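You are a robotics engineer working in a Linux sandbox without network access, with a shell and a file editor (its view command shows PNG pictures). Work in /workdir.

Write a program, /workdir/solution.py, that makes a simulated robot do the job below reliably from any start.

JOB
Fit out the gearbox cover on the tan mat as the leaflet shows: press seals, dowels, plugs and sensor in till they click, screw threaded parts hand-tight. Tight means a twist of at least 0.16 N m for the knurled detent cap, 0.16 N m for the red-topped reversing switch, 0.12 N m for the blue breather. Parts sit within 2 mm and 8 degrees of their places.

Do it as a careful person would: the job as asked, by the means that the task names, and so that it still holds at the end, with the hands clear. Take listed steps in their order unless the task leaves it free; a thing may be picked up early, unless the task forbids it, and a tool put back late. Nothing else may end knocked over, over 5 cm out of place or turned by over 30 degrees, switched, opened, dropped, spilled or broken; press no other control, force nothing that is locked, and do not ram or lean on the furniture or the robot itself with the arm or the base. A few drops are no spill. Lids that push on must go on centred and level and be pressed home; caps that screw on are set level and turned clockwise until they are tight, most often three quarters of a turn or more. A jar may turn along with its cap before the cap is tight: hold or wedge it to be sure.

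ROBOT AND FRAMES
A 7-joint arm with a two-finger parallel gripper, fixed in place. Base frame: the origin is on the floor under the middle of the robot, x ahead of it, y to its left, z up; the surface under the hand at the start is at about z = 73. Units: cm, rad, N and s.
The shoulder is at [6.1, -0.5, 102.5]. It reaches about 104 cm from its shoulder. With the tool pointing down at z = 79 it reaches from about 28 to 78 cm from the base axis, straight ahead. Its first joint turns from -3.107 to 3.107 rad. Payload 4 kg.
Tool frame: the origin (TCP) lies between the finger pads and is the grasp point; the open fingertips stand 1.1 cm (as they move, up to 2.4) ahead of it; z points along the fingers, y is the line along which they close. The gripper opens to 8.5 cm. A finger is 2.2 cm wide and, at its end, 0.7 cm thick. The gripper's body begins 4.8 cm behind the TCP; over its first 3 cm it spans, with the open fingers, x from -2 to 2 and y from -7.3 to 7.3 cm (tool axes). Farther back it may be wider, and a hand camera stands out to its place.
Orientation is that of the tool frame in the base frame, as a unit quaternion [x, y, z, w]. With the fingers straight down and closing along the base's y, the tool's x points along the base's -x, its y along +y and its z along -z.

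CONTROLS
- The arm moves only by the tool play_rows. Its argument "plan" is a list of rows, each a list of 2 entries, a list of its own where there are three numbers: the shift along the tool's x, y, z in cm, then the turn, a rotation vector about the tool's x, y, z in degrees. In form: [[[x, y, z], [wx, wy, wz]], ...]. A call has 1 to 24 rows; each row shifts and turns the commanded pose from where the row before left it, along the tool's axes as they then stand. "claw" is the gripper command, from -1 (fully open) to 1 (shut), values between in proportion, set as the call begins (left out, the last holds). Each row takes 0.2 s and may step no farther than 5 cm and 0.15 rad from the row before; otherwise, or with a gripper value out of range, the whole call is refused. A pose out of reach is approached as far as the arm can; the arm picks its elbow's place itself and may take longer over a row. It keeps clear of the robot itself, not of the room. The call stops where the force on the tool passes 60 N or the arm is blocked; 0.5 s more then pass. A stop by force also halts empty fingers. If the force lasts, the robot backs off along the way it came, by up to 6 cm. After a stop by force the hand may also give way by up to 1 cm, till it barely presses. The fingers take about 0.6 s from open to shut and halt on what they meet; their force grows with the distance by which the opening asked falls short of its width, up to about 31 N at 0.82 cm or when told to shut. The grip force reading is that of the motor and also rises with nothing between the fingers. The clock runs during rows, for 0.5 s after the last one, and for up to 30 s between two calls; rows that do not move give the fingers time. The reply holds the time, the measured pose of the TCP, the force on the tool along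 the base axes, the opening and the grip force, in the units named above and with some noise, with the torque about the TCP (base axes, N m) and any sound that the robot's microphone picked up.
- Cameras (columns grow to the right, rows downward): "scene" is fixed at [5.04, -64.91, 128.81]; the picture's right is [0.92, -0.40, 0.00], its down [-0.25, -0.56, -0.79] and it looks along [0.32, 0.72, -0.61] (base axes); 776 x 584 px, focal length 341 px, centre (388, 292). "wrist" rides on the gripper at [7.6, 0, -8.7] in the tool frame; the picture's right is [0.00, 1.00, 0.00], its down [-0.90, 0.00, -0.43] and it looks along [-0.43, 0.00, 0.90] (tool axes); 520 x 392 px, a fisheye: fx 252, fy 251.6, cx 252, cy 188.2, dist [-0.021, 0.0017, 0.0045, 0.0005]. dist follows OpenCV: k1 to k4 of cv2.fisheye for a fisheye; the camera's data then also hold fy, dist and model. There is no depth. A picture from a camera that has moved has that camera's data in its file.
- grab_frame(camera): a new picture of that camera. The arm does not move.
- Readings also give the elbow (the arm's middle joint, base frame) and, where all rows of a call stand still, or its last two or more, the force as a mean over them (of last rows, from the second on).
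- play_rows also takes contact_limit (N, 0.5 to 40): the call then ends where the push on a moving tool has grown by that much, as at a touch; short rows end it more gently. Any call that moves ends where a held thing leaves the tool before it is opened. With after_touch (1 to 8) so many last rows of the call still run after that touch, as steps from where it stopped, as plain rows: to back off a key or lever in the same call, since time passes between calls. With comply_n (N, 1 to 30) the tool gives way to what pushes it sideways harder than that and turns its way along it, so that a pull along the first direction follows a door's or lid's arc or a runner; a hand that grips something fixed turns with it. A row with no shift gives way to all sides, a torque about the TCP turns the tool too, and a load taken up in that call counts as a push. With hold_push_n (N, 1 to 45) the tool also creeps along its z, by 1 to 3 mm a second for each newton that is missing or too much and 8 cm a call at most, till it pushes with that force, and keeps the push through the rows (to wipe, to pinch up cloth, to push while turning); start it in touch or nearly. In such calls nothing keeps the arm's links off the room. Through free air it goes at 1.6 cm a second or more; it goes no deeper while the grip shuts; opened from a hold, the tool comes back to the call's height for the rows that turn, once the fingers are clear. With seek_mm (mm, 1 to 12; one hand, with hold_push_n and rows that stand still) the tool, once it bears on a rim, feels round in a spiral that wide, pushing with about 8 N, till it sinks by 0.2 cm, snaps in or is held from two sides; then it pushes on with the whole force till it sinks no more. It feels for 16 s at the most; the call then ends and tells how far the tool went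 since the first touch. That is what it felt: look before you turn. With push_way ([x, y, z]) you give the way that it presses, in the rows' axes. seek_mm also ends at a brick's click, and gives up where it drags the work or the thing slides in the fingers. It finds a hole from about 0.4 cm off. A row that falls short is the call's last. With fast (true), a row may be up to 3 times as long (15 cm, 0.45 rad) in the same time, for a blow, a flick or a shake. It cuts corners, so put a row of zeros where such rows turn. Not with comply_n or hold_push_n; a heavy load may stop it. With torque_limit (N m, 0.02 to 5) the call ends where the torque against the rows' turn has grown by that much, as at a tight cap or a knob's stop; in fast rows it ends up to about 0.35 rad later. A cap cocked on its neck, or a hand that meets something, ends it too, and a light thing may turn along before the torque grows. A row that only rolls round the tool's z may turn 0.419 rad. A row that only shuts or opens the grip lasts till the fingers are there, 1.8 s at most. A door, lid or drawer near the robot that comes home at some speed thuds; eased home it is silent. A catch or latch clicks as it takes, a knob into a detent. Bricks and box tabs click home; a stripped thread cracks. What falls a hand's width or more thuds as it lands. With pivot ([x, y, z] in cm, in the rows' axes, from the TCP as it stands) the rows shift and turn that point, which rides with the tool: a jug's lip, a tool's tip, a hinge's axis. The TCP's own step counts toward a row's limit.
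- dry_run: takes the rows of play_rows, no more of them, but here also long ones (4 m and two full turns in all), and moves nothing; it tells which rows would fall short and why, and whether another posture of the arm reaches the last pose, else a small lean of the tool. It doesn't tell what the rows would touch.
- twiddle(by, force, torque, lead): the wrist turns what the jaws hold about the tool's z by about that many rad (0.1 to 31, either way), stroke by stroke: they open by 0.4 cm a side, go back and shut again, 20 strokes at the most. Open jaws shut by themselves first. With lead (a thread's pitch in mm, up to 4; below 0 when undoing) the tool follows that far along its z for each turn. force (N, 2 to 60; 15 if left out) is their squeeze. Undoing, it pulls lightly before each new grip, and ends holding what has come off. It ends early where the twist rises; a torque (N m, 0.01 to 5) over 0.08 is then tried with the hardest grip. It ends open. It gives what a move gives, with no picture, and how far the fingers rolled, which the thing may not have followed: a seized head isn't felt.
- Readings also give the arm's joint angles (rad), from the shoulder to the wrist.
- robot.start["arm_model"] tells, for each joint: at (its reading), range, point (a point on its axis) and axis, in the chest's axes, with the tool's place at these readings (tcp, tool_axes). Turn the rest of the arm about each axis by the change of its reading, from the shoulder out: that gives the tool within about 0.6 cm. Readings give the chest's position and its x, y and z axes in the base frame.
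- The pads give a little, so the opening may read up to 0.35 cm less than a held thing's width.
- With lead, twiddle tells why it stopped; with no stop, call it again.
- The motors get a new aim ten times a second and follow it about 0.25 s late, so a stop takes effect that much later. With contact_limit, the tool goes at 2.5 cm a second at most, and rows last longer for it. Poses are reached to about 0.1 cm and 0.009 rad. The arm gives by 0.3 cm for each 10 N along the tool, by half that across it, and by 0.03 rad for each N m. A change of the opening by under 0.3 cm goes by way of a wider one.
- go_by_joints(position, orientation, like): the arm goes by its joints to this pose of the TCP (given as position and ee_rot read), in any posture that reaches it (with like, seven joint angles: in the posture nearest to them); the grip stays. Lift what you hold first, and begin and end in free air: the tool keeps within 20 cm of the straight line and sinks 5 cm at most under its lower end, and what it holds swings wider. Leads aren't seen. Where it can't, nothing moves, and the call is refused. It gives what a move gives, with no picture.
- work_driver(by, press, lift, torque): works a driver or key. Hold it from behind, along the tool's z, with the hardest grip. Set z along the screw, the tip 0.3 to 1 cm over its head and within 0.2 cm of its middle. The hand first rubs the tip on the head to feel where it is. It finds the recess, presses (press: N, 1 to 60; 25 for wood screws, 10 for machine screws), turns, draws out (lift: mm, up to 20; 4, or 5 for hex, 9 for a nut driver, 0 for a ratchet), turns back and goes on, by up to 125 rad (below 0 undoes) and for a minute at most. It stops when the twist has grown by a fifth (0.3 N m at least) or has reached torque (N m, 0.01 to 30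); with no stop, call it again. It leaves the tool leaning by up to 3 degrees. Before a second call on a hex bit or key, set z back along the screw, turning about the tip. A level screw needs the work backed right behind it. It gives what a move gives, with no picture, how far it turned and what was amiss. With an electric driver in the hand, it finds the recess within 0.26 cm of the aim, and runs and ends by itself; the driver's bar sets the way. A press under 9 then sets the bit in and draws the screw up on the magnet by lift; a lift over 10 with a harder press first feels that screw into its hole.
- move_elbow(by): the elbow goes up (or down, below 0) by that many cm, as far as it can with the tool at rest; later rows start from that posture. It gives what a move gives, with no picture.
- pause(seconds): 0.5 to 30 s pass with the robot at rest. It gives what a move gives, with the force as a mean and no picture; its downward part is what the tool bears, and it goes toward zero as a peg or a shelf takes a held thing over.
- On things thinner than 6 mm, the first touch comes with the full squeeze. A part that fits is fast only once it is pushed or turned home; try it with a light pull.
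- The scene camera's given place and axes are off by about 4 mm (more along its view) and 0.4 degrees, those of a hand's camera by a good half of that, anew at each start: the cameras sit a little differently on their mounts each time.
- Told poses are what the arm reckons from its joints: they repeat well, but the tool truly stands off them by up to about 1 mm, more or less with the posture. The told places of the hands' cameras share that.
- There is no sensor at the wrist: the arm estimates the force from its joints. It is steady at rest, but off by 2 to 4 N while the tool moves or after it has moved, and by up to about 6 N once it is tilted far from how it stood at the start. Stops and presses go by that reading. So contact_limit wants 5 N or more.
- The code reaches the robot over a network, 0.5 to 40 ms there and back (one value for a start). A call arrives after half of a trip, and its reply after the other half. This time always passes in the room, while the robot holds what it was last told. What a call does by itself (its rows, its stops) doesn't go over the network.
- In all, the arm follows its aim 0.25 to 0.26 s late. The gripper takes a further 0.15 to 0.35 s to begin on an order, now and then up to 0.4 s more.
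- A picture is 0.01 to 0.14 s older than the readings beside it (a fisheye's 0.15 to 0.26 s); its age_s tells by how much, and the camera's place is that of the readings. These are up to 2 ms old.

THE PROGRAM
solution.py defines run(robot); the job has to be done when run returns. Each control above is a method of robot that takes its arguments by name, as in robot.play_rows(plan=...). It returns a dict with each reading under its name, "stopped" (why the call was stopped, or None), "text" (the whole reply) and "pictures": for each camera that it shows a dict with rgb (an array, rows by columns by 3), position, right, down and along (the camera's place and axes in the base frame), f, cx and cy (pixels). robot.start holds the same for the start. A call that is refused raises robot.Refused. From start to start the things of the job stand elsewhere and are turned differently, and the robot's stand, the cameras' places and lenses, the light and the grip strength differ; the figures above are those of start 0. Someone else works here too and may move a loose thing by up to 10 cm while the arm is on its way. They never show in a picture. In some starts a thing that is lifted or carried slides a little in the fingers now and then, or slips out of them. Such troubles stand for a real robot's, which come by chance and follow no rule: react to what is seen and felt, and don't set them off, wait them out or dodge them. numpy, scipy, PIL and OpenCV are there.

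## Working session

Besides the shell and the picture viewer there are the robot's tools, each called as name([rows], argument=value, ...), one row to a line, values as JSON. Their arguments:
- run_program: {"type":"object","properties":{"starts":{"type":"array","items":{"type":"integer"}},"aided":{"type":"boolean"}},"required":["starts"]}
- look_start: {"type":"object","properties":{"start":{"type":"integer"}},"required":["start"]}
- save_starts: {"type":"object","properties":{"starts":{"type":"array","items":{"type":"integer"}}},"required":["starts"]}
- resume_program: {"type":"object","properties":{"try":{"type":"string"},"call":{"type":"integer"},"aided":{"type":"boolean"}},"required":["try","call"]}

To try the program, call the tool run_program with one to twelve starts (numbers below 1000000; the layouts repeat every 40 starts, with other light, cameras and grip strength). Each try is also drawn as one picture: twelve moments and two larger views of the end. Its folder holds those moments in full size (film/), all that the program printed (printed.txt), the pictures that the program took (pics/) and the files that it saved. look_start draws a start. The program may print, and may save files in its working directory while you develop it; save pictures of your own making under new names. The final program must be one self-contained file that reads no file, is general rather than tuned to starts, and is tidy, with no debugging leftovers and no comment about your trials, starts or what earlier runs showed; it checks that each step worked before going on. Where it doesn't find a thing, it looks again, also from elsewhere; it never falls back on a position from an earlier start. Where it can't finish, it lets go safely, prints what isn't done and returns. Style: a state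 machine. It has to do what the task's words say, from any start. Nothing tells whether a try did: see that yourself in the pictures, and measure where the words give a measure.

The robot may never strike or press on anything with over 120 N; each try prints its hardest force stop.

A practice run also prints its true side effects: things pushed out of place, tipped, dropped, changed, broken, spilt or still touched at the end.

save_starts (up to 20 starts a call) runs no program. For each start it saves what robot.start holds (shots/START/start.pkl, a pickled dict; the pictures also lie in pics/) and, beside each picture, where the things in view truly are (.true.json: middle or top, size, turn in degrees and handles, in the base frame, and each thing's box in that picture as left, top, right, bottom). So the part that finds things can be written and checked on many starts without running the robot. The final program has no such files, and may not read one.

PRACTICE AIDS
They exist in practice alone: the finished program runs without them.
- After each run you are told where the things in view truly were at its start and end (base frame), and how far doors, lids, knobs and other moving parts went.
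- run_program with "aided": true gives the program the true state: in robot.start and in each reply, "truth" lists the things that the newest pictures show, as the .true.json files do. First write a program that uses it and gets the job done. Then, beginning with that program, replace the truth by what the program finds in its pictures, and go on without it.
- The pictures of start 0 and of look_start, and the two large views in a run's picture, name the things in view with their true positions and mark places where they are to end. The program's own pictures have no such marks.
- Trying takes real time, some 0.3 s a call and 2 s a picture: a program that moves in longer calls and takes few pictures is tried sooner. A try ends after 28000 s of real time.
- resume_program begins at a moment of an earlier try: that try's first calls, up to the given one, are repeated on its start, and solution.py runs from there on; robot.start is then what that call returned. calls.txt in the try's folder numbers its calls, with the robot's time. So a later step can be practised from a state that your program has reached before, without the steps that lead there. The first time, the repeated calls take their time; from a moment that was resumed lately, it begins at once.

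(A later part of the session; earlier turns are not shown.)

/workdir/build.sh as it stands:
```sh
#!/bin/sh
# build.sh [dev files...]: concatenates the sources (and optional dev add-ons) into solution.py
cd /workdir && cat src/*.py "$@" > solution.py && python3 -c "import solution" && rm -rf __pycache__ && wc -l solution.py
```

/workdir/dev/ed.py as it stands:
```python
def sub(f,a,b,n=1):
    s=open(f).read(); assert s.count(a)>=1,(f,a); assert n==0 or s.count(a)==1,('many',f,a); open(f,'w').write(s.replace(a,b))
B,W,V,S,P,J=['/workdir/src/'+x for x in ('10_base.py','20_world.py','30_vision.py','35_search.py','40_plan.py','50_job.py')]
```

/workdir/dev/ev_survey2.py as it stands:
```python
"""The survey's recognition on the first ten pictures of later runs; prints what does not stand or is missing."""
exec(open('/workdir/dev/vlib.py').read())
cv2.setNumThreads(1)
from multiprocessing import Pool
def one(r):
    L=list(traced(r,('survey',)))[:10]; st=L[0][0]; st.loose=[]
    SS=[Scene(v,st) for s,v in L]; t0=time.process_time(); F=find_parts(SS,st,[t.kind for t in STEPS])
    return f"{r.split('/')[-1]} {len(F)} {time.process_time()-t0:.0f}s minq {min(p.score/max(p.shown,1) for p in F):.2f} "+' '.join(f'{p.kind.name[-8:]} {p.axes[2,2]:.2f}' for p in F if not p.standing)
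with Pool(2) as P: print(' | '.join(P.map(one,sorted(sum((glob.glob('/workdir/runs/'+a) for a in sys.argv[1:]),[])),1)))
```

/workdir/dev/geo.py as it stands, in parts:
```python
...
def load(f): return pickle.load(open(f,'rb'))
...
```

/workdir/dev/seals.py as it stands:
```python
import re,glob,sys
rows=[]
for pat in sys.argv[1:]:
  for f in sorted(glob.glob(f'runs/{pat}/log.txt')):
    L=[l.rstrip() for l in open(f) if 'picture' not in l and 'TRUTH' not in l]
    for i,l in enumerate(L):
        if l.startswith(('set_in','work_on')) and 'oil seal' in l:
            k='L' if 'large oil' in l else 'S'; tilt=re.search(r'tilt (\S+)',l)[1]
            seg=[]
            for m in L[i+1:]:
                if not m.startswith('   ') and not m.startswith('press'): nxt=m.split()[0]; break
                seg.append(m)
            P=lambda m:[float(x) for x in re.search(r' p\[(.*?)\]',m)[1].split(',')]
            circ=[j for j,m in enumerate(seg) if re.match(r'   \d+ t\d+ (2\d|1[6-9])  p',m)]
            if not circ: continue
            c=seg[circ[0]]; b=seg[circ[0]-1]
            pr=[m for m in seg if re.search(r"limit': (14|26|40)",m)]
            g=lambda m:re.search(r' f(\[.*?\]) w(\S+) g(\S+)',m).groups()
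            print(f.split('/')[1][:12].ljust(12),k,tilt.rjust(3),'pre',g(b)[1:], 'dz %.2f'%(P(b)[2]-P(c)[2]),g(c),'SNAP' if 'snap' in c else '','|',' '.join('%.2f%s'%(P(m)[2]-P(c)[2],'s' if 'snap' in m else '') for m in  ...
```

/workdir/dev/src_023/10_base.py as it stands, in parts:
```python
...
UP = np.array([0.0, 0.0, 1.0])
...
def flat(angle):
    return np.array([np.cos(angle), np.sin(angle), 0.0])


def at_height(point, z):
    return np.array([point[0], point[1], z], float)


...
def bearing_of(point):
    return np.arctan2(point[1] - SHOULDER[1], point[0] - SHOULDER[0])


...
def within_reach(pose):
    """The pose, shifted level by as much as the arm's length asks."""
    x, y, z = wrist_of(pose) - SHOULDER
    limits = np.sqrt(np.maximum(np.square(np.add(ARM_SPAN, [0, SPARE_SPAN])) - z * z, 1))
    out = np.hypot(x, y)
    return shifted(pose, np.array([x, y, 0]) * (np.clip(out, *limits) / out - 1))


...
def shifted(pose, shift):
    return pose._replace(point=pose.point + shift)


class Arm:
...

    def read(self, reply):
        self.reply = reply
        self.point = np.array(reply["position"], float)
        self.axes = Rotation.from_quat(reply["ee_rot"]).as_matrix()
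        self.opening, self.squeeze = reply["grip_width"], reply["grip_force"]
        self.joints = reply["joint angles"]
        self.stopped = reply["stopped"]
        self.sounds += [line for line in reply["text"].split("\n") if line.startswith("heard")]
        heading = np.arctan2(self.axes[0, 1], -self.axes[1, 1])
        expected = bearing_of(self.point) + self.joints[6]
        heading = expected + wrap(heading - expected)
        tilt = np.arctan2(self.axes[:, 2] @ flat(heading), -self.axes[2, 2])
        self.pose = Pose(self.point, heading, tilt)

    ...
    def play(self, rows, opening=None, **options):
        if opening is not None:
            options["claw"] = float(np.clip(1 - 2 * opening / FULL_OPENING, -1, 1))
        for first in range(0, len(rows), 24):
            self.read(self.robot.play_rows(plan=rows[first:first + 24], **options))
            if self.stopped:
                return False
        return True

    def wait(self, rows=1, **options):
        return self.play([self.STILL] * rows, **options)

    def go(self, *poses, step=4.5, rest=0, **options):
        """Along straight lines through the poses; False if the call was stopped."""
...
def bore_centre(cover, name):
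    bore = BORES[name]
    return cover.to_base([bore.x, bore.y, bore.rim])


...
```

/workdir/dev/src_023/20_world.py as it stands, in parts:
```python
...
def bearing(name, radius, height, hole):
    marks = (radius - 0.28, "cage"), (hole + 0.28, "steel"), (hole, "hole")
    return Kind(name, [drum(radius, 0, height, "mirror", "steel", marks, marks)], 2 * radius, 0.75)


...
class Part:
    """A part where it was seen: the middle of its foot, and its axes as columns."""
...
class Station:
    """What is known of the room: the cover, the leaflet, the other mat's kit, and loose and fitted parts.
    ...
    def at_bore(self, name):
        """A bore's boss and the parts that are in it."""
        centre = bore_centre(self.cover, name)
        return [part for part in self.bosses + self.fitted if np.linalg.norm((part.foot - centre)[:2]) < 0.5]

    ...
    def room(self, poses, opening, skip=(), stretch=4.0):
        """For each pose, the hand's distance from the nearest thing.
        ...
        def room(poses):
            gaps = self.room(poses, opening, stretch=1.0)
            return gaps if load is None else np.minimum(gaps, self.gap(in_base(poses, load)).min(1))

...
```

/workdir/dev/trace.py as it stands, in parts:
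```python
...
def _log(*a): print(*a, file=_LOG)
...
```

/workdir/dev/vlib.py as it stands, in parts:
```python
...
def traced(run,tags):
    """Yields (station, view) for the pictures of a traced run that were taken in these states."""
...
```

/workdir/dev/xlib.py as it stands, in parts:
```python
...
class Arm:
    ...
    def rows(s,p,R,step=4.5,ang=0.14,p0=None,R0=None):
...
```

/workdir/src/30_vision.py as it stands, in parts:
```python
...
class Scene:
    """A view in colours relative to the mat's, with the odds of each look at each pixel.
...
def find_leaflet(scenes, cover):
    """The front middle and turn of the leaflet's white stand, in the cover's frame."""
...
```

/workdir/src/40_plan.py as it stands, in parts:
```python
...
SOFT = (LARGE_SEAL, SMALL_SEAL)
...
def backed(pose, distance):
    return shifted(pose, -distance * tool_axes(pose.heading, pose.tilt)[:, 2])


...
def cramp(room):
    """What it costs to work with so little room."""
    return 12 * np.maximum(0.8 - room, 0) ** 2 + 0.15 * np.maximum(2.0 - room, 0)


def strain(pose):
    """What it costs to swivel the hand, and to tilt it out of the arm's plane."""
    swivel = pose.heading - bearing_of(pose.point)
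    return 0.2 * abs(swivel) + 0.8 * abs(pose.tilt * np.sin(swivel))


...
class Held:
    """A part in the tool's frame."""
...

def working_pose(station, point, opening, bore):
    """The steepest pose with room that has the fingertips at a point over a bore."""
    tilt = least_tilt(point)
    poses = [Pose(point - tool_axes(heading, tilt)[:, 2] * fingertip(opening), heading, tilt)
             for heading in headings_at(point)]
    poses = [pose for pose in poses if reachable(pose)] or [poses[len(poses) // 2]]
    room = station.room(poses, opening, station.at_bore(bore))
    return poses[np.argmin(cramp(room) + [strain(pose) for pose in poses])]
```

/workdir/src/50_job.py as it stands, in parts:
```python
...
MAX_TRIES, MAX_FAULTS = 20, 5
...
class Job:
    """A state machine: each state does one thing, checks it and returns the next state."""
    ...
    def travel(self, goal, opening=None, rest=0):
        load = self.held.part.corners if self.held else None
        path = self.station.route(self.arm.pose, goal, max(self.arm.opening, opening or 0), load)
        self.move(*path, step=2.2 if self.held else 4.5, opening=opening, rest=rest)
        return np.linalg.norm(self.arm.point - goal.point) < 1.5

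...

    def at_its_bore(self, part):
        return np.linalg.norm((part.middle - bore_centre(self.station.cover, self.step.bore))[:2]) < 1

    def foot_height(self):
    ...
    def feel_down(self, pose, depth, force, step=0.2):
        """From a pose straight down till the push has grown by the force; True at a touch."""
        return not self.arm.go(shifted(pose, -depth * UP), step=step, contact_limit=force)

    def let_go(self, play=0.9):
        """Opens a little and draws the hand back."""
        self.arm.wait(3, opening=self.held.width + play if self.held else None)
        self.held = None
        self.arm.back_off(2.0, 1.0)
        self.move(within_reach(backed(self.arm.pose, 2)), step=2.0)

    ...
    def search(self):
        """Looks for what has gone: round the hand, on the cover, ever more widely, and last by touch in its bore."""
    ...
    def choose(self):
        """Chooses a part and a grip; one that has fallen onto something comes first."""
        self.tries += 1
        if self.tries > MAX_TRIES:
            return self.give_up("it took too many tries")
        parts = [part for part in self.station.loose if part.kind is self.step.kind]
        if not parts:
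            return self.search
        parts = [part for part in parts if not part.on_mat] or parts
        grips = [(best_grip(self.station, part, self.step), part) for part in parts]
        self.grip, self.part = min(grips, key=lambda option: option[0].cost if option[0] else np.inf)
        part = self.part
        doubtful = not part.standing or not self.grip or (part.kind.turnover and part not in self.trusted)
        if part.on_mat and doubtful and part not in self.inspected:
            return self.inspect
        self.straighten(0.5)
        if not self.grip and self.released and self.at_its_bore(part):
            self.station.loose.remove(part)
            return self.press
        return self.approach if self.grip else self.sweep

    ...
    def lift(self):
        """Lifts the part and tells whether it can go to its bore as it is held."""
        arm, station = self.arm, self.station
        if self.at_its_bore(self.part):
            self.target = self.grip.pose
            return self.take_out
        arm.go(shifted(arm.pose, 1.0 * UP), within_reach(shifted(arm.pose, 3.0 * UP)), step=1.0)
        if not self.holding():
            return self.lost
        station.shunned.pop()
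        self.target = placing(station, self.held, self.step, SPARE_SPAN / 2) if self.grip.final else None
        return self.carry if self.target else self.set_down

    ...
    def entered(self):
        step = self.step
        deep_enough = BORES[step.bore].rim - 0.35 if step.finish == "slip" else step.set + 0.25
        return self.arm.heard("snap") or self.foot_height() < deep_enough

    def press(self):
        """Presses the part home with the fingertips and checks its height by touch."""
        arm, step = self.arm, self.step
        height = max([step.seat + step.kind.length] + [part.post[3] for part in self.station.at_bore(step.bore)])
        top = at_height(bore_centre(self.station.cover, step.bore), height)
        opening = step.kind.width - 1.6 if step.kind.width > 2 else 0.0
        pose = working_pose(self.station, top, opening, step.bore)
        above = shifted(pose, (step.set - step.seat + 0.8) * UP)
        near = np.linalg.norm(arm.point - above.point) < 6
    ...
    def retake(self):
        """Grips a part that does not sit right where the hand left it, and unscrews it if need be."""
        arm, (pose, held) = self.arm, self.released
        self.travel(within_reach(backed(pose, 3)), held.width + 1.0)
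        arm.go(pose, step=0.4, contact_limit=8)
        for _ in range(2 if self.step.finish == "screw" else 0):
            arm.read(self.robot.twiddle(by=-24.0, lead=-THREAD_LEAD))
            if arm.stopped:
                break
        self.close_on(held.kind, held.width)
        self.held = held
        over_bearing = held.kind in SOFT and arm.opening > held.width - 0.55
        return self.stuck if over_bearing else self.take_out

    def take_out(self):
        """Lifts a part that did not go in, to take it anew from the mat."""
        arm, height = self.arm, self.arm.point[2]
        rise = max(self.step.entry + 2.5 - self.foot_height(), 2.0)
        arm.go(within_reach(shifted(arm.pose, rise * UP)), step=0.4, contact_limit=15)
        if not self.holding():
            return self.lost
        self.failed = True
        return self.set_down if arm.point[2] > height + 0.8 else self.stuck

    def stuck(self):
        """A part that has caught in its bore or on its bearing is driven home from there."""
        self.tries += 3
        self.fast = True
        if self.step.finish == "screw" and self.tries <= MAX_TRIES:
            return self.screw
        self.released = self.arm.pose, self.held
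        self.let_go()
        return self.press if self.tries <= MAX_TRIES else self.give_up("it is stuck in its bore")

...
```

```bash
cd /workdir; export OMP_NUM_THREADS=1; time python dev/ev_survey2.py '024_*' '023_*' 2>&1 | tail -5
cat > dev/ev_leaf.py <<'E'
exec(open('/workdir/dev/vlib.py').read())
cv2.setNumThreads(1)
from multiprocessing import Pool
def one(r):
    d=pickle.load(open(r+'/data.pkl','rb'))
    L=list(traced(r,('survey',)))[:10]; st=Station(L[0][0].cover)
    lf=find_leaflet([Scene(v,st) for s,v in L],st.cover)
    return f"{r[-3:]} {None if lf is None else np.round(np.array(lf)-d['leaflet'][:3],2).tolist()}"
with Pool(2) as P: print(' | '.join(P.map(one,sorted(sum((glob.glob('/workdir/runs/'+a) for a in sys.argv[1:]),[])),1)))
E
time python dev/ev_leaf.py '024_*' '023_*'
```

```text
023_start227 15 31s minq 1.65  | 023_start230 15 28s minq 1.65  | 023_start233 15 26s minq 1.73  | 023_start238 15 27s minq 1.69  | 023_start239 15 32s minq 1.70  | 023_start244 15 27s minq 1.63  plunger -0.12 | 023_start249 15 31s minq 1.44  | 023_start253 15 28s minq 1.78  | 023_start258 15 26s minq 1.40  | 023_start259 15 30s minq 1.40 breather 0.34 | 023_start260 15 28s minq 0.94  | 023_start262 15 35s minq 1.32 breather -1.00 | 024_start180 15 31s minq 1.32  | 024_start181 15 33s minq 1.60  | 024_start183 15 30s minq 1.69  | 024_start184 15 29s minq 0.93  | 024_start186 15 27s minq 1.59  | 024_start187 15 36s minq 1.55  | 024_start189 15 33s minq 1.22  | 024_start190 15 30s minq 1.57  | 024_start191 15 33s minq 1.51  | 024_start192 15 34s minq 1.58 
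227 [0.0, 0.0, 0.0] | 230 [0.0, 0.0, 0.0] | 233 [0.0, 0.0, 0.0] | 238 [0.0, 0.0, 0.0] | 239 [0.0, 0.0, 0.0] | 244 [0.0, 0.0, 0.0] | 249 [0.0, -0.25, 0.0] | 253 [0.0, 0.0, 0.0] | 258 [0.0, 0.0, 0.0] | 259 [0.0, 0.0, 0.0] | 260 [0.0, 0.0, 0.0] | 262 [0.0, 0.25, 0.0] | 180 [0.0, 0.0, 0.0] | 181 [0.0, 0.0, 0.0] | 183 [0.0, 0.25, 0.0] | 184 [0.0, 0.0, 0.0] | 186 [0.0, 0.0, 0.0] | 187 [0.0, -0.25, 0.0] | 189 [0.0, 0.0, 0.0] | 190 [0.0, 0.25, -0.02] | 191 [0.24, 0.0, 0.0] | 192 [0.0, 0.0, 0.0]
real	6m18.049s
user	11m57.532s
sys	0m3.603s

real	1m20.039s
user	2m32.448s
sys	0m3.643s
```

```bash
cd /workdir; grep -n -E "^(retake|take_out|stuck|work_on|GAVE)" runs/024_start184/log.txt | cut -c1-80 | head -20; echo; python dev/seals.py '023_*' | tail -14 | cut -c1-200
```

```text
262:take_out large oil seal/large sw -76 tilt 20 j [1.3, 0.9, 0.8, 1.8, -0.4, 0.
363:work_on large oil seal/large sw -0 tilt 0 j [0.7, 0.7, 0.3, 1.7, -0.3, 0.8, 
383:retake large oil seal/large sw 0 tilt 0 j [0.7, 0.7, 0.3, 1.6, -0.2, 0.9, 0.
389:take_out large oil seal/large sw -0 tilt 0 j [0.7, 0.7, 0.3, 1.7, -0.3, 0.8,
480:work_on large oil seal/large sw -0 tilt -0 j [0.5, 0.7, -0.1, 1.7, 0.1, 0.8,
500:retake large oil seal/large sw 0 tilt 0 j [0.5, 0.7, -0.1, 1.6, 0.1, 0.9, -0
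506:take_out large oil seal/large sw 0 tilt 0 j [0.5, 0.7, -0.1, 1.7, 0.1, 0.7, 
551:work_on large oil seal/large sw 0 tilt 0 j [0.5, 0.7, -0.1, 1.7, 0.1, 0.8, -
571:retake large oil seal/large sw -0 tilt 0 j [0.5, 0.7, -0.1, 1.6, 0.1, 0.9, -
577:take_out large oil seal/large sw 0 tilt 0 j [0.5, 0.7, -0.1, 1.7, 0.1, 0.7, 
623:work_on large oil seal/large sw -0 tilt -0 j [0.5, 0.7, -0.1, 1.6, 0.1, 0.8,
643:retake large oil seal/large sw -0 tilt 0 j [0.5, 0.7, -0.1, 1.6, 0.1, 0.9, -
649:take_out large oil seal/large sw 0 tilt -0 j [0.5, 0.7, -0.1, 1.7, 0.1, 0.8,
691:work_on large oil seal/large sw -0 tilt 0 j [0.5, 0.7, -0.1, 1.7, 0.1, 0.8, 
708:retake large oil seal/large sw -0 tilt -0 j [0.5, 0.7, -0.1, 1.6, 0.1, 0.9, 
714:stuck large oil seal/large sw 1 tilt -0 j [0.5, 0.8, -0.1, 1.6, 0.1, 0.8, -0
729:retake large oil seal/large sw 0 tilt -0 j [0.5, 0.7, -0.1, 1.6, 0.1, 0.9, -
735:stuck large oil seal/large sw 0 tilt -0 j [0.5, 0.8, -0.1, 1.7, 0.1, 0.8, -0
749:retake large oil seal/large sw 0 tilt -0 j [0.5, 0.7, -0.1, 1.6, 0.1, 0.9, -
755:stuck large oil seal/large sw 0 tilt -0 j [0.5, 0.8, -0.1, 1.6, 0.1, 0.8, -0

023_start239 S  -1 pre ('3.96', '1.6') dz 0.35 ('[2, 2, 1]', '4.2', '17.7')  | 0.43s done
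023_start244 L   0 pre ('5.25', '1.2') dz 0.37 ('[-4, 4, 3]', '5.37', '9.6')  | 0.73s done
023_start244 S  -0 pre ('4.0', '1.8') dz 0.37 ('[-3, 5, 4]', '4.03', '4.1')  | 0.61s done
023_start249 L   0 pre ('5.22', '1.2') dz 0.49 ('[0, 2, 0]', '5.33', '6.7')  | 1.32 0.78s done
023_start249 S   0 pre ('3.96', '1.5') dz 0.46 ('[0, -1, 1]', '3.96', '1.1')  | 0.65s done
023_start253 S  -0 pre ('4.0', '1.3') dz 0.37 ('[0, 4, 2]', '3.96', '2.2')  | 0.47s done
023_start258 L   6 pre ('5.2', '1.4') dz 0.40 ('[-2, 2, 0]', '5.32', '8.7')  | 0.56s done
023_start258 S   0 pre ('3.96', '1.5') dz 0.44 ('[0, 0, 0]', '3.96', '1.0')  | 0.49s done
023_start259 L   0 pre ('5.2', '1.9') dz 0.47 ('[-1, -1, -1]', '5.07', '0.8')  | 0.82s done
023_start259 S  -0 pre ('3.93', '1.0') dz 0.44 ('[-2, -2, -1]', '3.95', '1.7')  | 0.56s done
023_start260 L   3 pre ('5.19', '1.4') dz 0.40 ('[-1, 1, -1]', '5.28', '4.3')  | 0.68s done
023_start260 S   0 pre ('4.0', '1.4') dz 0.55 ('[-4, -1, 2]', '4.24', '10.1')  | 0.59s done
023_start262 L   0 pre ('5.11', '1.1') dz 0.36 ('[-2, 2, 2]', '5.21', '2.9')  | 0.69s done
023_start262 S  -0 pre ('3.91', '1.5') dz 0.40 ('[-2, 0, 1]', '3.95', '2.7')  | 0.54s done
```

```bash
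cd /workdir; sed -n '235,275p;355,400p' runs/024_start184/log.txt | grep -v " picture " | sed -e 's/ j \[.*//' -e "s/[{}']//g" -e 's/contact_limit/lim/' | cut -c1-190
```

```text
   183 t386 18 claw: -1.0 p[46.12, 18.21, 84.99] f[-2, 1, -2] w8.53 g0.0 
   185 t392 24 claw: -1.0 p[57.08, 19.09, 85.89] f[-2, 0, 0] w8.53 g0.0 
   186 t393 1 claw: -1.0 p[57.08, 19.09, 85.89] f[-2, 1, 0] w8.53 g0.0 
   188 t395 6 claw: -1.0 p[45.92, 28.17, 86.06] f[-3, 1, -3] w8.53 g0.0 
   190 t398 13 claw: -1.0 p[48.21, 15.96, 91.87] f[-2, 1, 0] w8.53 g0.1 
   192 t403 16 claw: -1.0 p[51.41, 18.59, 85.84] f[-2, 0, -2] w8.53 g0.1 
   194 t405 6 claw: -1.0 p[59.97, 8.12, 85.87] f[-2, 0, -2] w8.53 g0.0 
  missing [] odd [(large oil se, [48.2, 25.7, 78.6], [-0.26, 0.25, 0.93], 10347, 3487)]
choose large oil seal/large sw 92 tilt 12
  TRUE [([48.2, 25.8, 78.1], 11)]
approach large oil seal/large sw 92 tilt 12
   196 t432 23 claw: -0.69 p[46.56, 27.3, 85.41] f[-2, 0, 0] w7.25 g0.2 
pick large oil seal/large sw -78 tilt 20
  part [48.35 25.53 78.07] axis [-0.26  0.25  0.93] q 2.97 grip cost 3.23 w 5.661283230935915 open 7.2 tilt 20
   197 t432 1 claw: -0.69 p[47.05, 26.74, 83.5] f[-3, 0, -1] w7.25 g0.0 
   198 t433 1  p[47.48, 26.25, 81.75] f[-1, 4, -1] w7.25 g0.0 
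   199 t435 5 lim: 10 p[48.06, 25.87, 79.78] f[-1, 1, -1] w7.25 g0.0 
   200 t436 1  p[48.07, 25.82, 79.79] f[-2, 1, 0] w7.25 g0.1 
grasp large oil seal/large sw -76 tilt 20
   201 t437 3 claw: -0.03 p[48.07, 25.82, 79.86] f[-1, 1, 2] w5.31 g19.8 
lift large oil seal/large sw -76 tilt 20
take_out large oil seal/large sw -76 tilt 20
  TRUTH take_out [48.2, 25.8, 78.1] yaw -82.0 tilt 13 z [76.7, 79.6] from bore [-0.33  0.28] in hand off [-0.26 -0.07  0.48]
   203 t439 6 lim: 15 p[48.06, 25.8, 81.92] f[0, 2, -4] w5.27 g19.3 
set_down large oil seal/large sw -75 tilt 20
  TRUTH set_down [48.2, 25.7, 80.2] yaw -82.0 tilt 13 z [78.7, 81.7] from bore [-0.33  0.18] in hand off [-0.18 -0.02  0.46]
   205 t442 12  p[39.02, 35.31, 77.61] f[-2, 3, -4] w5.27 g19.1 
   206 t443 4 lim: 8 p[38.96, 35.41, 76.54] f[-2, 2, 0] w5.27 g19.1 stopped in row 4: TOUCH
   207 t445 3 claw: -0.61 p[38.96, 35.41, 76.53] f[-2, 2, 0] w6.89 g0.0 
   208 t446 2  p[39.02, 35.36, 78.57] f[0, 0, -3] w6.89 g0.0 
   209 t447 2  p[39.06, 35.44, 80.55] f[-1, 2, 0] w6.89 g0.1 
inspect large oil seal/large sw -15 tilt -1
   210 t449 9 claw: -1.0 p[34.64, 37.62, 84.91] f[-1, 0, -1] w8.48 g0.0 
   261 t552 11  p[48.63, 25.56, 82.61] f[-3, 1, -1] w4.47 g2.6 
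set_in large oil seal/large sw 0 tilt 0
  TRUTH set_in [48.3, 25.3, 82.0] yaw 54.0 tilt 28 z [79.7, 84.3] from bore [-0.23 -0.22] in hand off [-0.32  0.05 -1.18]
   263 t554 5 lim: 8 p[48.68, 25.58, 80.44] f[-2, 0, 0] w4.47 g2.8 
   264 t554 1  p[48.52, 25.56, 80.43] f[-1, -1, 1] w4.47 g2.6 
   265 t555 1  p[48.65, 25.61, 80.43] f[-1, 0, -1] w4.47 g2.5 
   266 t556 1  p[48.58, 25.5, 80.43] f[0, 2, -2] w4.47 g2.8 
work_on large oil seal/large sw -0 tilt 0
   267 t557 1  p[48.57, 25.56, 80.01] f[-2, -1, -2] w4.47 g3.1 
   268 t558 2 claw: -0.2 p[48.61, 25.55, 80.18] f[-2, -1, 2] w5.21 g0.7 
   269 t563 20  p[48.73, 25.65, 79.95] f[0, -1, 8] w5.27 g4.2 
   270 t565 3 claw: -0.51 p[48.72, 25.54, 80.13] f[-2, 1, -2] w6.4 g0.1 
   271 t566 2  p[48.52, 25.56, 81.4] f[-2, 2, -2] w6.4 g0.1 
   272 t567 2  p[48.5, 25.55, 83.38] f[-1, 1, -1] w6.4 g0.1 
press large oil seal/large sw -0 tilt 1
  TRUTH press [47.2, 24.9, 77.5] yaw 53.0 tilt 0 z [76.9, 78.1] from bore [-1.33 -0.62]
   274 t569 1 claw: 0.04 p[48.62, 25.51, 82.91] f[-2, -1, 0] w4.07 g0.0 
   275 t570 4 lim: 8 p[48.49, 25.51, 81.36] f[-2, 0, -1] w4.07 g0.1 
   276 t574 16 lim: 14 p[48.53, 25.54, 80.31] f[-3, -1, 11] w4.2 g1.8 
   277 t574 1  p[48.54, 25.54, 80.33] f[0, 0, 5] w4.07 g0.1 
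   278 t577 11 lim: 26 p[48.58, 25.56, 80.25] f[-6, -3, 24] w4.37 g6.3 
   279 t578 1  p[48.57, 25.59, 80.29] f[-3, -1, 18] w4.24 g4.0 
   280 t582 15 lim: 40 p[48.69, 25.56, 80.25] f[-6, -3, 45] w4.33 g12.7 
   281 t583 1  p[48.65, 25.62, 80.18] f[-2, 0, 35] w4.6 g10.7 
   282 t584 1  p[48.07, 25.28, 81.98] f[-1, 0, -1] w3.99 g0.1 stopped in row 1: the held thing left the tool; the commanded pose is now the measured one
   283 t585 1  p[48.48, 25.54, 84.4] f[-2, 2, -2] w4.2 g0.0 
retake large oil seal/large sw 0 tilt 0
  TRUTH retake [46.8, 24.7, 77.5] yaw 56.0 tilt 14 z [76.0, 79.0] from bore [-1.73 -0.82]
   285 t586 1 claw: -0.58 p[48.6, 25.46, 82.48] f[-1, 0, 0] w6.76 g0.1 
   286 t588 8 lim: 8 p[48.58, 25.59, 79.54] f[0, 2, 0] w6.76 g0.1 
   287 t591 3 claw: -0.04 p[48.57, 25.62, 79.55] f[-1, 1, -1] w4.33 g0.6 
take_out large oil seal/large sw -0 tilt 0
  TRUTH take_out [46.1, 24.2, 77.4] yaw 49.0 tilt 11 z [76.1, 78.7] from bore [-2.43 -1.32] in hand off [-2.76 -0.08  0.34]
   289 t593 8 lim: 15 p[48.53, 25.59, 82.6] f[-2, -1, -1] w4.41 g0.1 
lost large oil seal/large sw -0 tilt 0
  TRUTH lost [46.1, 24.2, 77.4] yaw 49.0 tilt 11 z [76.1, 78.7] from bore [-2.43 -1.32] in hand off [-2.73 -0.09  3.39]
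   291 t595 5  p[48.53, 25.59, 82.56] f[-2, -2, -1] w4.41 g0.0 
   292 t595 1  p[48.61, 25.58, 85.62] f[0, 2, -1] w4.41 g0.0 
search large oil seal/large sw -0 tilt 0
   293 t598 11 claw: -1.0 p[44.96, 29.33, 84.88] f[0, 0, -3] w8.53 g0.0 
```

```bash
cd /workdir; sed -n '683,775p' runs/024_start184/log.txt | grep -v " picture " | sed -e 's/ j \[.*//' -e "s/[{}']//g" -e 's/contact_limit/lim/' | cut -c1-150 | grep -E "TRUTH|^[a-zG]|lim|claw" | head -70
```

```text
carry large oil seal/large sw -0 tilt -0
  TRUTH carry [39.0, 35.1, 77.4] yaw 30.0 tilt 25 z [75.6, 79.2] from bore [-9.53  9.58] in hand off [ 0.73  0.   -0.78]
set_in large oil seal/large sw 0 tilt -0
  TRUTH set_in [49.2, 26.0, 81.6] yaw 15.0 tilt 24 z [79.8, 83.3] from bore [0.67 0.48] in hand off [ 0.81 -0.04 -0.79]
   495 t930 5 lim: 8 p[48.51, 25.5, 80.37] f[-1, -1, -1] w5.04 g12.8 
work_on large oil seal/large sw -0 tilt 0
   497 t933 2 claw: -0.2 p[48.67, 25.5, 80.36] f[-1, 2, -2] w5.17 g1.0 
   499 t939 3 claw: -0.51 p[48.48, 25.55, 79.1] f[0, 1, -1] w6.45 g0.2 
press large oil seal/large sw 0 tilt -0
  TRUTH press [49.2, 26.0, 78.5] yaw 19.0 tilt 25 z [76.7, 80.3] from bore [0.67 0.48]
   503 t942 1 claw: 0.04 p[48.52, 25.45, 82.93] f[0, 1, 0] w4.12 g0.1 
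   504 t943 4 lim: 8 p[48.58, 25.51, 81.66] f[0, 0, 4] w4.2 g1.3 
   505 t946 18 lim: 14 p[48.55, 25.5, 81.57] f[-1, -1, 2] w3.89 g4.7 stopped in row 8: TOUCH
   507 t951 23 lim: 26 p[48.59, 25.55, 81.47] f[-2, 2, 3] w4.03 g0.1 stopped in row 18: TOUCH
retake large oil seal/large sw -0 tilt -0
  TRUTH retake [49.2, 26.2, 78.4] yaw 16.0 tilt 31 z [76.1, 80.7] from bore [0.67 0.68]
   511 t954 1 claw: -0.58 p[48.49, 25.53, 82.55] f[0, 0, -1] w6.72 g0.1 
   512 t956 8 lim: 8 p[48.61, 25.57, 79.46] f[0, 1, 0] w6.72 g0.1 
   513 t958 3 claw: -0.04 p[48.61, 25.57, 79.46] f[1, 1, 0] w5.61 g21.8 
stuck large oil seal/large sw 1 tilt -0
   514 t960 3 claw: -0.55 p[48.61, 25.57, 79.47] f[1, 1, 0] w6.64 g0.2 
press large oil seal/large sw 0 tilt -0
  TRUTH press [49.3, 26.0, 78.4] yaw 18.0 tilt 32 z [76.1, 80.7] from bore [0.77 0.48]
   518 t963 1 claw: 0.04 p[48.51, 25.47, 82.88] f[0, 2, -3] w4.12 g0.1 
   519 t964 4 lim: 8 p[48.63, 25.5, 81.49] f[0, -2, 2] w4.16 g0.3 
   521 t967 17 lim: 14 p[48.55, 25.59, 81.49] f[0, 0, 3] w4.03 g0.8 stopped in row 7: TOUCH
   523 t972 22 lim: 26 p[48.5, 25.6, 81.4] f[-2, 0, 6] w3.4 g2.2 stopped in row 18: TOUCH
retake large oil seal/large sw 0 tilt -0
  TRUTH retake [49.5, 26.2, 78.4] yaw 18.0 tilt 35 z [75.9, 80.8] from bore [0.97 0.68]
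   527 t975 1 claw: -0.58 p[48.62, 25.62, 82.48] f[-1, 0, 0] w6.68 g0.0 
   528 t977 8 lim: 8 p[48.6, 25.58, 79.36] f[0, 1, -2] w6.68 g0.0 
   529 t979 3 claw: -0.04 p[48.59, 25.57, 79.35] f[-1, 2, -2] w5.61 g21.8 
stuck large oil seal/large sw 0 tilt -0
   530 t980 3 claw: -0.55 p[48.59, 25.58, 79.48] f[-1, 1, -3] w6.64 g0.2 
press large oil seal/large sw 0 tilt -0
  TRUTH press [49.5, 26.1, 78.3] yaw 17.0 tilt 36 z [75.9, 80.8] from bore [0.97 0.58]
   534 t983 1 claw: 0.04 p[48.55, 25.52, 82.91] f[0, 0, -2] w4.12 g0.1 
   535 t985 4 lim: 8 p[48.51, 25.46, 81.38] f[-1, 0, 0] w4.12 g0.1 
   536 t987 16 lim: 14 p[48.56, 25.51, 81.3] f[-3, 1, 1] w3.99 g0.0 stopped in row 10: TOUCH
   538 t992 20 lim: 26 p[48.41, 25.61, 81.23] f[-4, 1, 3] w3.23 g1.8 stopped in row 19: TOUCH
retake large oil seal/large sw 0 tilt -0
  TRUTH retake [49.7, 26.2, 78.3] yaw 17.0 tilt 36 z [75.9, 80.8] from bore [1.17 0.68]
   542 t995 1 claw: -0.58 p[48.52, 25.55, 82.31] f[-1, 0, -2] w6.68 g0.0 
   543 t998 8 lim: 8 p[48.59, 25.58, 79.31] f[0, 2, 0] w6.68 g0.0 
   544 t999 3 claw: -0.04 p[48.6, 25.58, 79.33] f[1, 2, 0] w5.61 g21.6 
stuck large oil seal/large sw 0 tilt -0
   545 t1001 3 claw: -0.55 p[48.6, 25.59, 79.33] f[1, 2, 0] w6.59 g0.1 
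press large oil seal/large sw 0 tilt -0
  TRUTH press [49.6, 26.2, 78.3] yaw 15.0 tilt 35 z [75.8, 80.8] from bore [1.07 0.68]
   549 t1004 1 claw: 0.04 p[48.55, 25.51, 82.85] f[-2, 1, -1] w4.07 g0.1 
   550 t1005 3 lim: 8 p[48.5, 25.48, 81.28] f[-2, 3, 0] w4.07 g0.0 
   551 t1008 15 lim: 14 p[48.48, 25.55, 81.17] f[-2, -2, 0] w4.12 g0.1 stopped in row 10: TOUCH
   553 t1012 19 lim: 26 p[48.48, 25.54, 81.13] f[-1, 1, 3] w4.03 g0.3 stopped in row 16: TOUCH
retake large oil seal/large sw -0 tilt 0
  TRUTH retake [49.6, 26.3, 78.3] yaw 15.0 tilt 35 z [75.8, 80.8] from bore [1.07 0.78]
   557 t1016 1 claw: -0.58 p[48.56, 25.59, 82.26] f[-1, 0, 0] w6.72 g0.2 
   558 t1018 8 lim: 8 p[48.65, 25.61, 79.38] f[-1, -1, 0] w6.72 g0.1 
   559 t1020 3 claw: -0.04 p[48.61, 25.62, 79.38] f[-1, -1, -1] w5.61 g21.7 
stuck large oil seal/large sw -0 tilt -0
```

```bash
cd /workdir; grep -n -E "DROP|GAVE|sw -3[0-9][0-9]|sw 3[0-9][0-9]" runs/024_start192/log.txt | cut -c1-140 | head; n=$(grep -n -E "sw -3[0-9][0-9]" runs/024_start192/log.txt | head -1 | cut -d: -f1); sed -n "$((n-32)),$((n+3))p" runs/024_start192/log.txt | grep -v " picture " | sed -e "s/[{}']//g" -e 's/contact_limit/lim/' | cut -c1-190
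```

```text
48:  DROP cover at [49.1 35.5 81.5] local [ 2.7 10.4 81.5] tilt 13
218:  DROP flip at [64.8 -0.9 76.5] local [-11.9 -26.4  76.5] tilt 77
279:inspect small oil seal/small sw -319 tilt -54 j [0.2, 1.5, 0.4, 0.4, -3.1, -2.1, -2.5]
334:GAVE UP it was not found
363:  DROP cover at [59.1 21.9 83. ] local [ 0.2 -6.3 83. ] tilt 16
788:  DROP bore at [61.8 26.4 86. ] local [ 5.2 -5.  86. ] tilt 2
941:  DROP flip at [61.2  2.4 77.5] local [-12.1 -21.6  77.5] tilt 77
1042:  DROP bore at [61.9 20.3 84.5] local [ 1.  -9.5 84.5] tilt 8
1219:  DROP flip at [60.   3.3 76. ] local [-12.3 -20.2  76. ] tilt 77
1545:  DROP flip at [65.5 -1.9 76. ] local [-12.1 -27.7  76. ] tilt 77
inspect small oil seal/small sw 92 tilt 12 j [-0.1, 0.9, -0.5, 1.3, 0.2, 1.1, 1.6]
   168 t304 24 claw: -1.0 p[62.99, 5.16, 84.98] f[0, 0, 1] w8.51 g0.1 
   169 t305 1 claw: -1.0 p[62.98, 5.15, 84.98] f[0, 0, 1] w8.51 g0.2 
   171 t309 18 claw: -1.0 p[60.06, -6.88, 84.87] f[0, 0, 0] w8.51 g0.0 
  missing [] odd [(small oil se, [64.7, -0.9, 73.6], [0.0, 0.0, -1.0], 8822, 4368)]
choose small oil seal/small sw 62 tilt 12 j [-0.4, 0.7, -0.3, 1.5, 0.0, 0.8, 1.2]
  TRUE [([64.8, -0.8, 73.6], 180)]
approach small oil seal/small sw 62 tilt 12 j [-0.4, 0.7, -0.3, 1.5, 0.0, 0.8, 1.2]
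   173 t316 13 claw: -0.41 p[57.82, -0.76, 78.18] f[0, -2, 0] w5.99 g0.1 
pick small oil seal/small sw -0 tilt 60 j [-0.5, 1.3, -0.7, 2.4, -0.1, -1.5, 0.7]
  part [64.59 -0.82 74.1 ] axis [ 0.  0. -1.] q 1.65 grip cost 7.74 w 4.5 open 6.0 tilt 60
   175 t318 1 claw: -0.41 p[59.62, -0.78, 77.24] f[0, -1, 0] w5.99 g0.1 
   176 t319 1  p[61.0, -0.85, 76.28] f[0, 0, 1] w5.99 g0.1 
   177 t320 5 lim: 10 p[62.96, -0.77, 75.22] f[-1, -1, 1] w5.99 g0.1 
grasp small oil seal/small sw -0 tilt 60 j [-0.5, 1.3, -0.7, 2.3, -0.1, -1.3, 0.7]
   178 t322 3 claw: 0.25 p[63.11, -0.84, 75.32] f[1, -2, 3] w3.36 g4.3 
lift small oil seal/small sw -0 tilt 60 j [-0.5, 1.3, -0.7, 2.3, -0.1, -1.3, 0.7]
   179 t323 4  p[63.0, -0.76, 78.24] f[0, 0, -1] w3.36 g4.7 
set_down small oil seal/small sw -0 tilt 60 j [-0.5, 1.2, -0.7, 2.3, -0.1, -1.3, 0.7]
  TRUTH set_down [64.9, -0.7, 76.5] yaw -78.0 tilt 180 z [75.9, 77.1] from bore [  9.08 -30.48] in hand off [ 0.24 -0.07  0.35]
   181 t331 24  p[57.08, -3.94, 79.1] f[1, 1, -2] w3.28 g4.7 
   182 t332 1  p[56.79, -4.05, 79.09] f[1, 1, -1] w3.28 g4.7 
   183 t340 24 lim: 8 p[56.82, -4.06, 77.88] f[-1, -1, 2] w3.28 g4.3 
   184 t342 24 lim: 8 p[56.79, -3.94, 77.87] f[1, 0, 2] w3.28 g4.6 
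   185 t342 3 lim: 8 p[56.69, -3.93, 77.89] f[0, 0, 2] w3.28 g4.4 
   186 t344 3 claw: -0.34 p[56.65, -3.98, 77.85] f[1, 0, 2] w5.77 g0.1 heard: thud, thud, thud
   187 t345 2  p[56.8, -3.84, 78.12] f[0, -1, 1] w5.77 g0.1 
   188 t346 1  p[56.83, -3.42, 78.59] f[1, 0, 2] w5.77 g0.1 
inspect small oil seal/small sw -319 tilt -54 j [0.2, 1.5, 0.4, 0.4, -3.1, -2.1, -2.5]
   189 t349 9  p[42.76, 19.75, 103.98] f[-1, -1, 1] w5.77 g0.0 
   190 t362 go_by_joints  p[42.91, 19.81, 103.96] f[0, 0, 1] w5.77 g0.0 
   191 t366 15 claw: -1.0 p[56.96, 3.64, 85.0] f[0, -2, 0] w8.51 g0.0 
```

```bash
cd /workdir; cat > dev/ev_heading.py <<'E'
import re,glob,numpy as np,sys
R=[]
for f in glob.glob('/workdir/runs/0[12]*_start*/log.txt'):
    for l in open(f):
        m=re.search(r'^(\w+) .* sw (-?\d+) tilt (-?\d+) j \[(.*)\]',l)
        if m: R.append((f.split('/')[-2],m[1],np.radians(int(m[2])),int(m[3]),np.array(eval(m[4]))))
wrap=lambda a:(a+np.pi)%(2*np.pi)-np.pi
a=np.array([wrap(r[2]-r[4][6]) for r in R]); b=np.array([wrap(r[2]-r[4][6]+r[4][4]) for r in R])
print(len(R),np.percentile(abs(a),[50,90,99,99.9,100]).round(2),np.percentile(abs(b),[50,90,99,99.9,100]).round(2))
for r,x,y in zip(R,a,b):
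    if abs(x)>2.0 or abs(y)>2.0 or abs(r[2])>3.3: print(r[0],r[1],round(np.degrees(r[2])),r[3],r[4].tolist(),round(x,1),round(y,1))
E
python dev/ev_heading.py | head -50
```

```text
17910 [0.04 0.21 1.2  2.79 3.07] [0.11 0.5  1.68 2.69 3.1 ]
012_start10 approach 40 12 [0.0, 1.5, -2.0, 1.4, -1.5, -1.8, 3.1] -2.4 2.4
012_start10 pick -119 -30 [-0.2, 1.5, -1.7, 1.3, -1.9, -1.3, 0.5] -2.6 1.8
012_start10 search -120 -30 [-0.2, 1.5, -1.7, 1.3, -1.9, -1.2, 0.5] -2.6 1.8
012_start10 approach 40 12 [0.0, 1.5, -1.9, 1.4, -1.6, -1.8, 3.1] -2.4 2.3
012_start10 pick 4 0 [0.3, 1.4, -1.7, 0.8, -1.6, -1.8, 2.7] -2.6 2.1
012_start10 search 5 0 [0.3, 1.4, -1.7, 0.8, -1.6, -1.8, 2.7] -2.6 2.1
012_start10 approach 40 12 [0.1, 1.5, -2.0, 1.4, -1.5, -1.8, 3.1] -2.4 2.4
012_start10 pick 37 9 [0.1, 1.5, -1.9, 1.3, -1.6, -1.8, 3.1] -2.5 2.2
012_start10 search 31 3 [0.2, 1.4, -1.8, 1.1, -1.6, -1.8, 3.1] -2.6 2.1
012_start10 approach 40 12 [0.0, 1.5, -2.0, 1.4, -1.5, -1.8, 3.1] -2.4 2.4
012_start10 pick -6 0 [0.3, 1.4, -1.7, 0.8, -1.6, -1.8, 2.5] -2.6 2.1
012_start10 search -6 0 [0.3, 1.4, -1.7, 0.9, -1.6, -1.8, 2.5] -2.6 2.1
012_start10 approach 40 12 [0.0, 1.4, -1.9, 1.4, -1.6, -1.7, 3.1] -2.4 2.3
012_start10 pick 40 12 [0.0, 1.4, -1.9, 1.4, -1.6, -1.7, 3.1] -2.4 2.3
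012_start10 search 40 12 [0.0, 1.4, -2.0, 1.3, -1.6, -1.8, 3.1] -2.4 2.3
012_start10 approach 40 12 [0.0, 1.5, -1.9, 1.4, -1.6, -1.7, 3.1] -2.4 2.3
012_start10 pick 40 12 [0.0, 1.5, -1.9, 1.4, -1.6, -1.7, 3.1] -2.4 2.3
012_start10 search 40 12 [0.0, 1.4, -2.0, 1.3, -1.6, -1.8, 3.1] -2.4 2.3
012_start10 approach 39 12 [0.0, 1.5, -2.0, 1.4, -1.6, -1.8, 3.1] -2.4 2.3
012_start10 next_step 39 12 [0.0, 1.5, -2.0, 1.4, -1.6, -1.8, 3.1] -2.4 2.3
024_start183 pick 155 -35 [1.1, 0.9, -0.3, 1.7, 1.5, 0.5, 1.3] 1.4 2.9
024_start183 grasp 154 -35 [1.1, 1.0, -0.3, 1.6, 1.5, 0.5, 1.3] 1.4 2.9
024_start183 lift 154 -35 [1.1, 1.0, -0.3, 1.5, 1.5, 0.5, 1.3] 1.4 2.9
024_start183 set_down 154 -35 [1.1, 0.9, -0.3, 1.5, 1.4, 0.6, 1.4] 1.3 2.7
024_start183 choose 56 11 [0.2, 1.6, -2.1, 1.8, -1.6, -1.9, 3.1] -2.1 2.6
018_start100 inspect -14 -26 [-0.3, 1.3, -0.8, 0.7, -2.6, -1.8, 2.7] -2.9 0.7
024_start192 inspect -319 -54 [0.2, 1.5, 0.4, 0.4, -3.1, -2.1, -2.5] -3.1 0.1
024_start192 pick -140 -25 [0.1, 0.7, 0.3, 1.9, -1.1, 0.6, -1.2] -1.2 -2.3
024_start192 grasp -142 -25 [0.1, 0.8, 0.2, 1.9, -1.3, 0.5, -1.1] -1.4 -2.7
024_start192 lift -142 -25 [0.1, 0.8, 0.2, 1.9, -1.3, 0.5, -1.1] -1.4 -2.7
024_start192 set_down -142 -25 [0.1, 0.7, 0.2, 1.9, -1.2, 0.5, -1.2] -1.3 -2.5
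024_start192 pick 157 -30 [0.2, 0.6, -0.2, 2.4, 2.1, 0.5, 0.5] 2.2 -1.9
024_start192 grasp 156 -25 [0.2, 0.7, -0.2, 2.2, 2.0, 0.4, 0.6] 2.1 -2.2
024_start192 lift 156 -25 [0.2, 0.7, -0.2, 2.2, 2.0, 0.4, 0.6] 2.1 -2.2
024_start192 set_down 156 -25 [0.3, 0.6, -0.0, 2.2, 1.8, 0.3, 0.8] 1.9 -2.6
020_start165 inspect -130 -55 [0.5, 1.0, 0.6, 2.3, -1.7, 1.4, 0.0] -2.3 2.3
020_start165 pick -117 -30 [-0.1, 0.7, 0.3, 2.0, -1.1, 0.8, -0.8] -1.2 -2.3
020_start165 set_down -121 -30 [-0.1, 0.7, 0.3, 2.0, -1.2, 0.8, -0.7] -1.4 -2.6
020_start163 pick 150 -20 [-0.6, 0.5, -0.0, 2.2, 1.1, 0.3, 1.4] 1.2 2.3
020_start163 set_down 157 -25 [0.0, 0.7, 0.8, 2.3, 1.1, -0.3, 1.4] 1.3 2.4
020_start163 choose 55 10 [-1.5, 1.7, -2.2, 1.7, -1.5, -2.0, 3.1] -2.1 2.6
020_start163 inspect 49 80 [-2.4, 1.8, -1.0, 2.0, -0.5, 0.3, 2.6] -1.7 -2.2
023_start244 lost -101 -30 [-0.1, 0.7, 0.2, 1.9, -0.9, 0.8, -0.6] -1.2 -2.1
023_start244 pick -131 -35 [-0.5, 0.8, 0.0, 1.7, -1.1, 0.7, -1.1] -1.2 -2.3
023_start244 set_down -135 -35 [-0.4, 0.8, 0.0, 1.7, -1.1, 0.6, -1.1] -1.3 -2.4
017_start53 take_out -1 1 [0.4, 1.4, 2.0, 0.3, -1.9, 1.8, 0.1] -0.1 -2.0
017_start53 lost -1 1 [0.5, 1.4, 2.0, 0.3, -1.9, 1.8, 0.2] -0.2 -2.1
017_start53 search -1 1 [0.5, 1.4, 1.9, 0.4, -1.9, 1.9, 0.2] -0.2 -2.1
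018_start105 inspect 13 -40 [0.9, 1.4, -0.8, 0.6, -2.4, -2.0, 3.1] -2.9 1.0
```

```bash
cd /workdir; cat > /tmp/e.py <<'E'
exec(open('/workdir/dev/ed.py').read())
sub(B,'''    def read(self, reply):
        self.reply = reply
        self.point''','''    def read(self, reply, last_heading=None):
        """The heading is counted on from the last one, or else from the wrist joint's angle."""
        self.point''')
sub(B,'''        expected = bearing_of(self.point) + self.joints[6]
''','''        expected = bearing_of(self.point) + self.joints[6] if last_heading is None else last_heading
''')
sub(B,'''self.read(self.robot.play_rows(plan=rows[first:first + 24], **options))''','''self.read(self.robot.play_rows(plan=rows[first:first + 24], **options), self.pose.heading)''')
sub(J,'''        self.held = held
        over_bearing = held.kind in SOFT and arm.opening > held.width - 0.55
        return self.stuck if over_bearing else self.take_out
''','''        self.held = held
        return self.take_out
''')
sub(J,'''        """Lifts a part that did not go in, to take it anew from the mat."""
        arm, height = self.arm, self.arm.point[2]
''','''        """Lifts a part that did not go in, to take it anew from the mat, unless it is a seal round its bearing."""
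        arm, height = self.arm, self.arm.point[2]
        if self.held.kind in SOFT and self.held.width > 2 and arm.opening > self.held.width - 0.55:
            return self.stuck
''')
sub(J,'''        self.tries += 3
        self.fast = True
        if self.step.finish == "screw" and self.tries <= MAX_TRIES:
            return self.screw
        self.released = self.arm.pose, self.held
        self.let_go()
''','''        step = self.step
        self.tries += 3
        self.fast = True
        if step.finish == "screw" and self.tries <= MAX_TRIES:
            return self.screw
        self.released = self.arm.pose, self.held
        if step.kind in SOFT:
            seal = Part(step.kind, at_height(bore_centre(self.station.cover, step.bore), step.set))
            pose = working_pose(self.station, seal.foot + 0.25 * UP, step.kind.width, step.bore, self.arm.pose.heading)
            self.released = pose, Held(seal, pose, step.kind.width)
        self.let_go()
''')
sub(J,'''        """A part that has caught in its bore or on its bearing is driven home from there."""''','''        """A part that has caught in its bore is driven home from there; a seal is next centred crosswise."""''')
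sub(P,'''def working_pose(station, point, opening, bore):
    """The steepest pose with room that has the fingertips at a point over a bore."""''','''def working_pose(station, point, opening, bore, across=None):
    """The steepest pose with room that has the fingertips at a point over a bore, if asked across a heading."""''')
sub(P,'''    room = station.room(poses, opening, station.at_bore(bore))
    return poses[np.argmin(cramp(room) + [strain(pose) for pose in poses])]''','''    costs = cramp(station.room(poses, opening, station.at_bore(bore))) + [strain(pose) for pose in poses]
    if across is not None:
        costs += [2 * abs(np.cos(pose.heading - across)) for pose in poses]
    return poses[costs.argmin()]''')
sub(J,'''        self.travel(within_reach(backed(pose, 3)), held.width + 1.0)
''','''        self.travel(within_reach(backed(pose, 3)), held.width + (2.0 if held.kind in SOFT else 1.0))
''')
sub(J,'''    def at_its_bore(self, part):
        return np.linalg.norm((part.middle - bore_centre(self.station.cover, self.step.bore))[:2]) < 1
''','''    def off_bore(self, part):
        return np.linalg.norm((part.middle - bore_centre(self.station.cover, self.step.bore))[:2])
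''')
sub(J,"self.released and self.at_its_bore(part):","self.released and self.off_bore(part) < 1:")
sub(J,"        if self.at_its_bore(self.part):","        if self.off_bore(self.part) < 2:")
E
python /tmp/e.py; grep -n "\.reply" src/*.py dev/trace.py dev/drop.py
cat > dev/drop_seal.py <<'E'


# ---- development: only bearings and seals, the seals dropped at their bores
_plain = dict(next_step=Job.next_step, carry=Job.carry)
def next_step(self):
    if not hasattr(self, 'rng'):
        self.rng = np.random.default_rng(int(np.asarray(self.robot.start['pictures']['wrist']['rgb']).sum()) % 100000); self.todo = self.todo[:4]
    self.drop = bool(self.todo) and (self.todo[0].kind in SOFT or self.rng.random() < 0.3)
    return _plain['next_step'](self)
def carry(self):
    if not self.drop: return _plain['carry'](self)
    self.offers, self.released, self.drop, rng, arm, step = 0, (self.target, self.held), False, self.rng, self.arm, self.step
    off = rng.uniform(0.2, 1.3) * flat(rng.uniform(0, 7))
    pose = shifted(self.target, off + (step.entry - step.set + rng.uniform(0.8, 2.5)) * UP)
    _log(f'  DROP bore off {off.round(1)}')
    self.travel(within_reach(pose))
    arm.wait(4, opening=self.held.width + 2)
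    arm.go(within_reach(shifted(arm.pose, 2 * UP)))
    return self.lost
Job.next_step, Job.carry = next_step, carry
E
./build.sh dev/trace.py dev/drop_seal.py
```

```text
2074 solution.py
```

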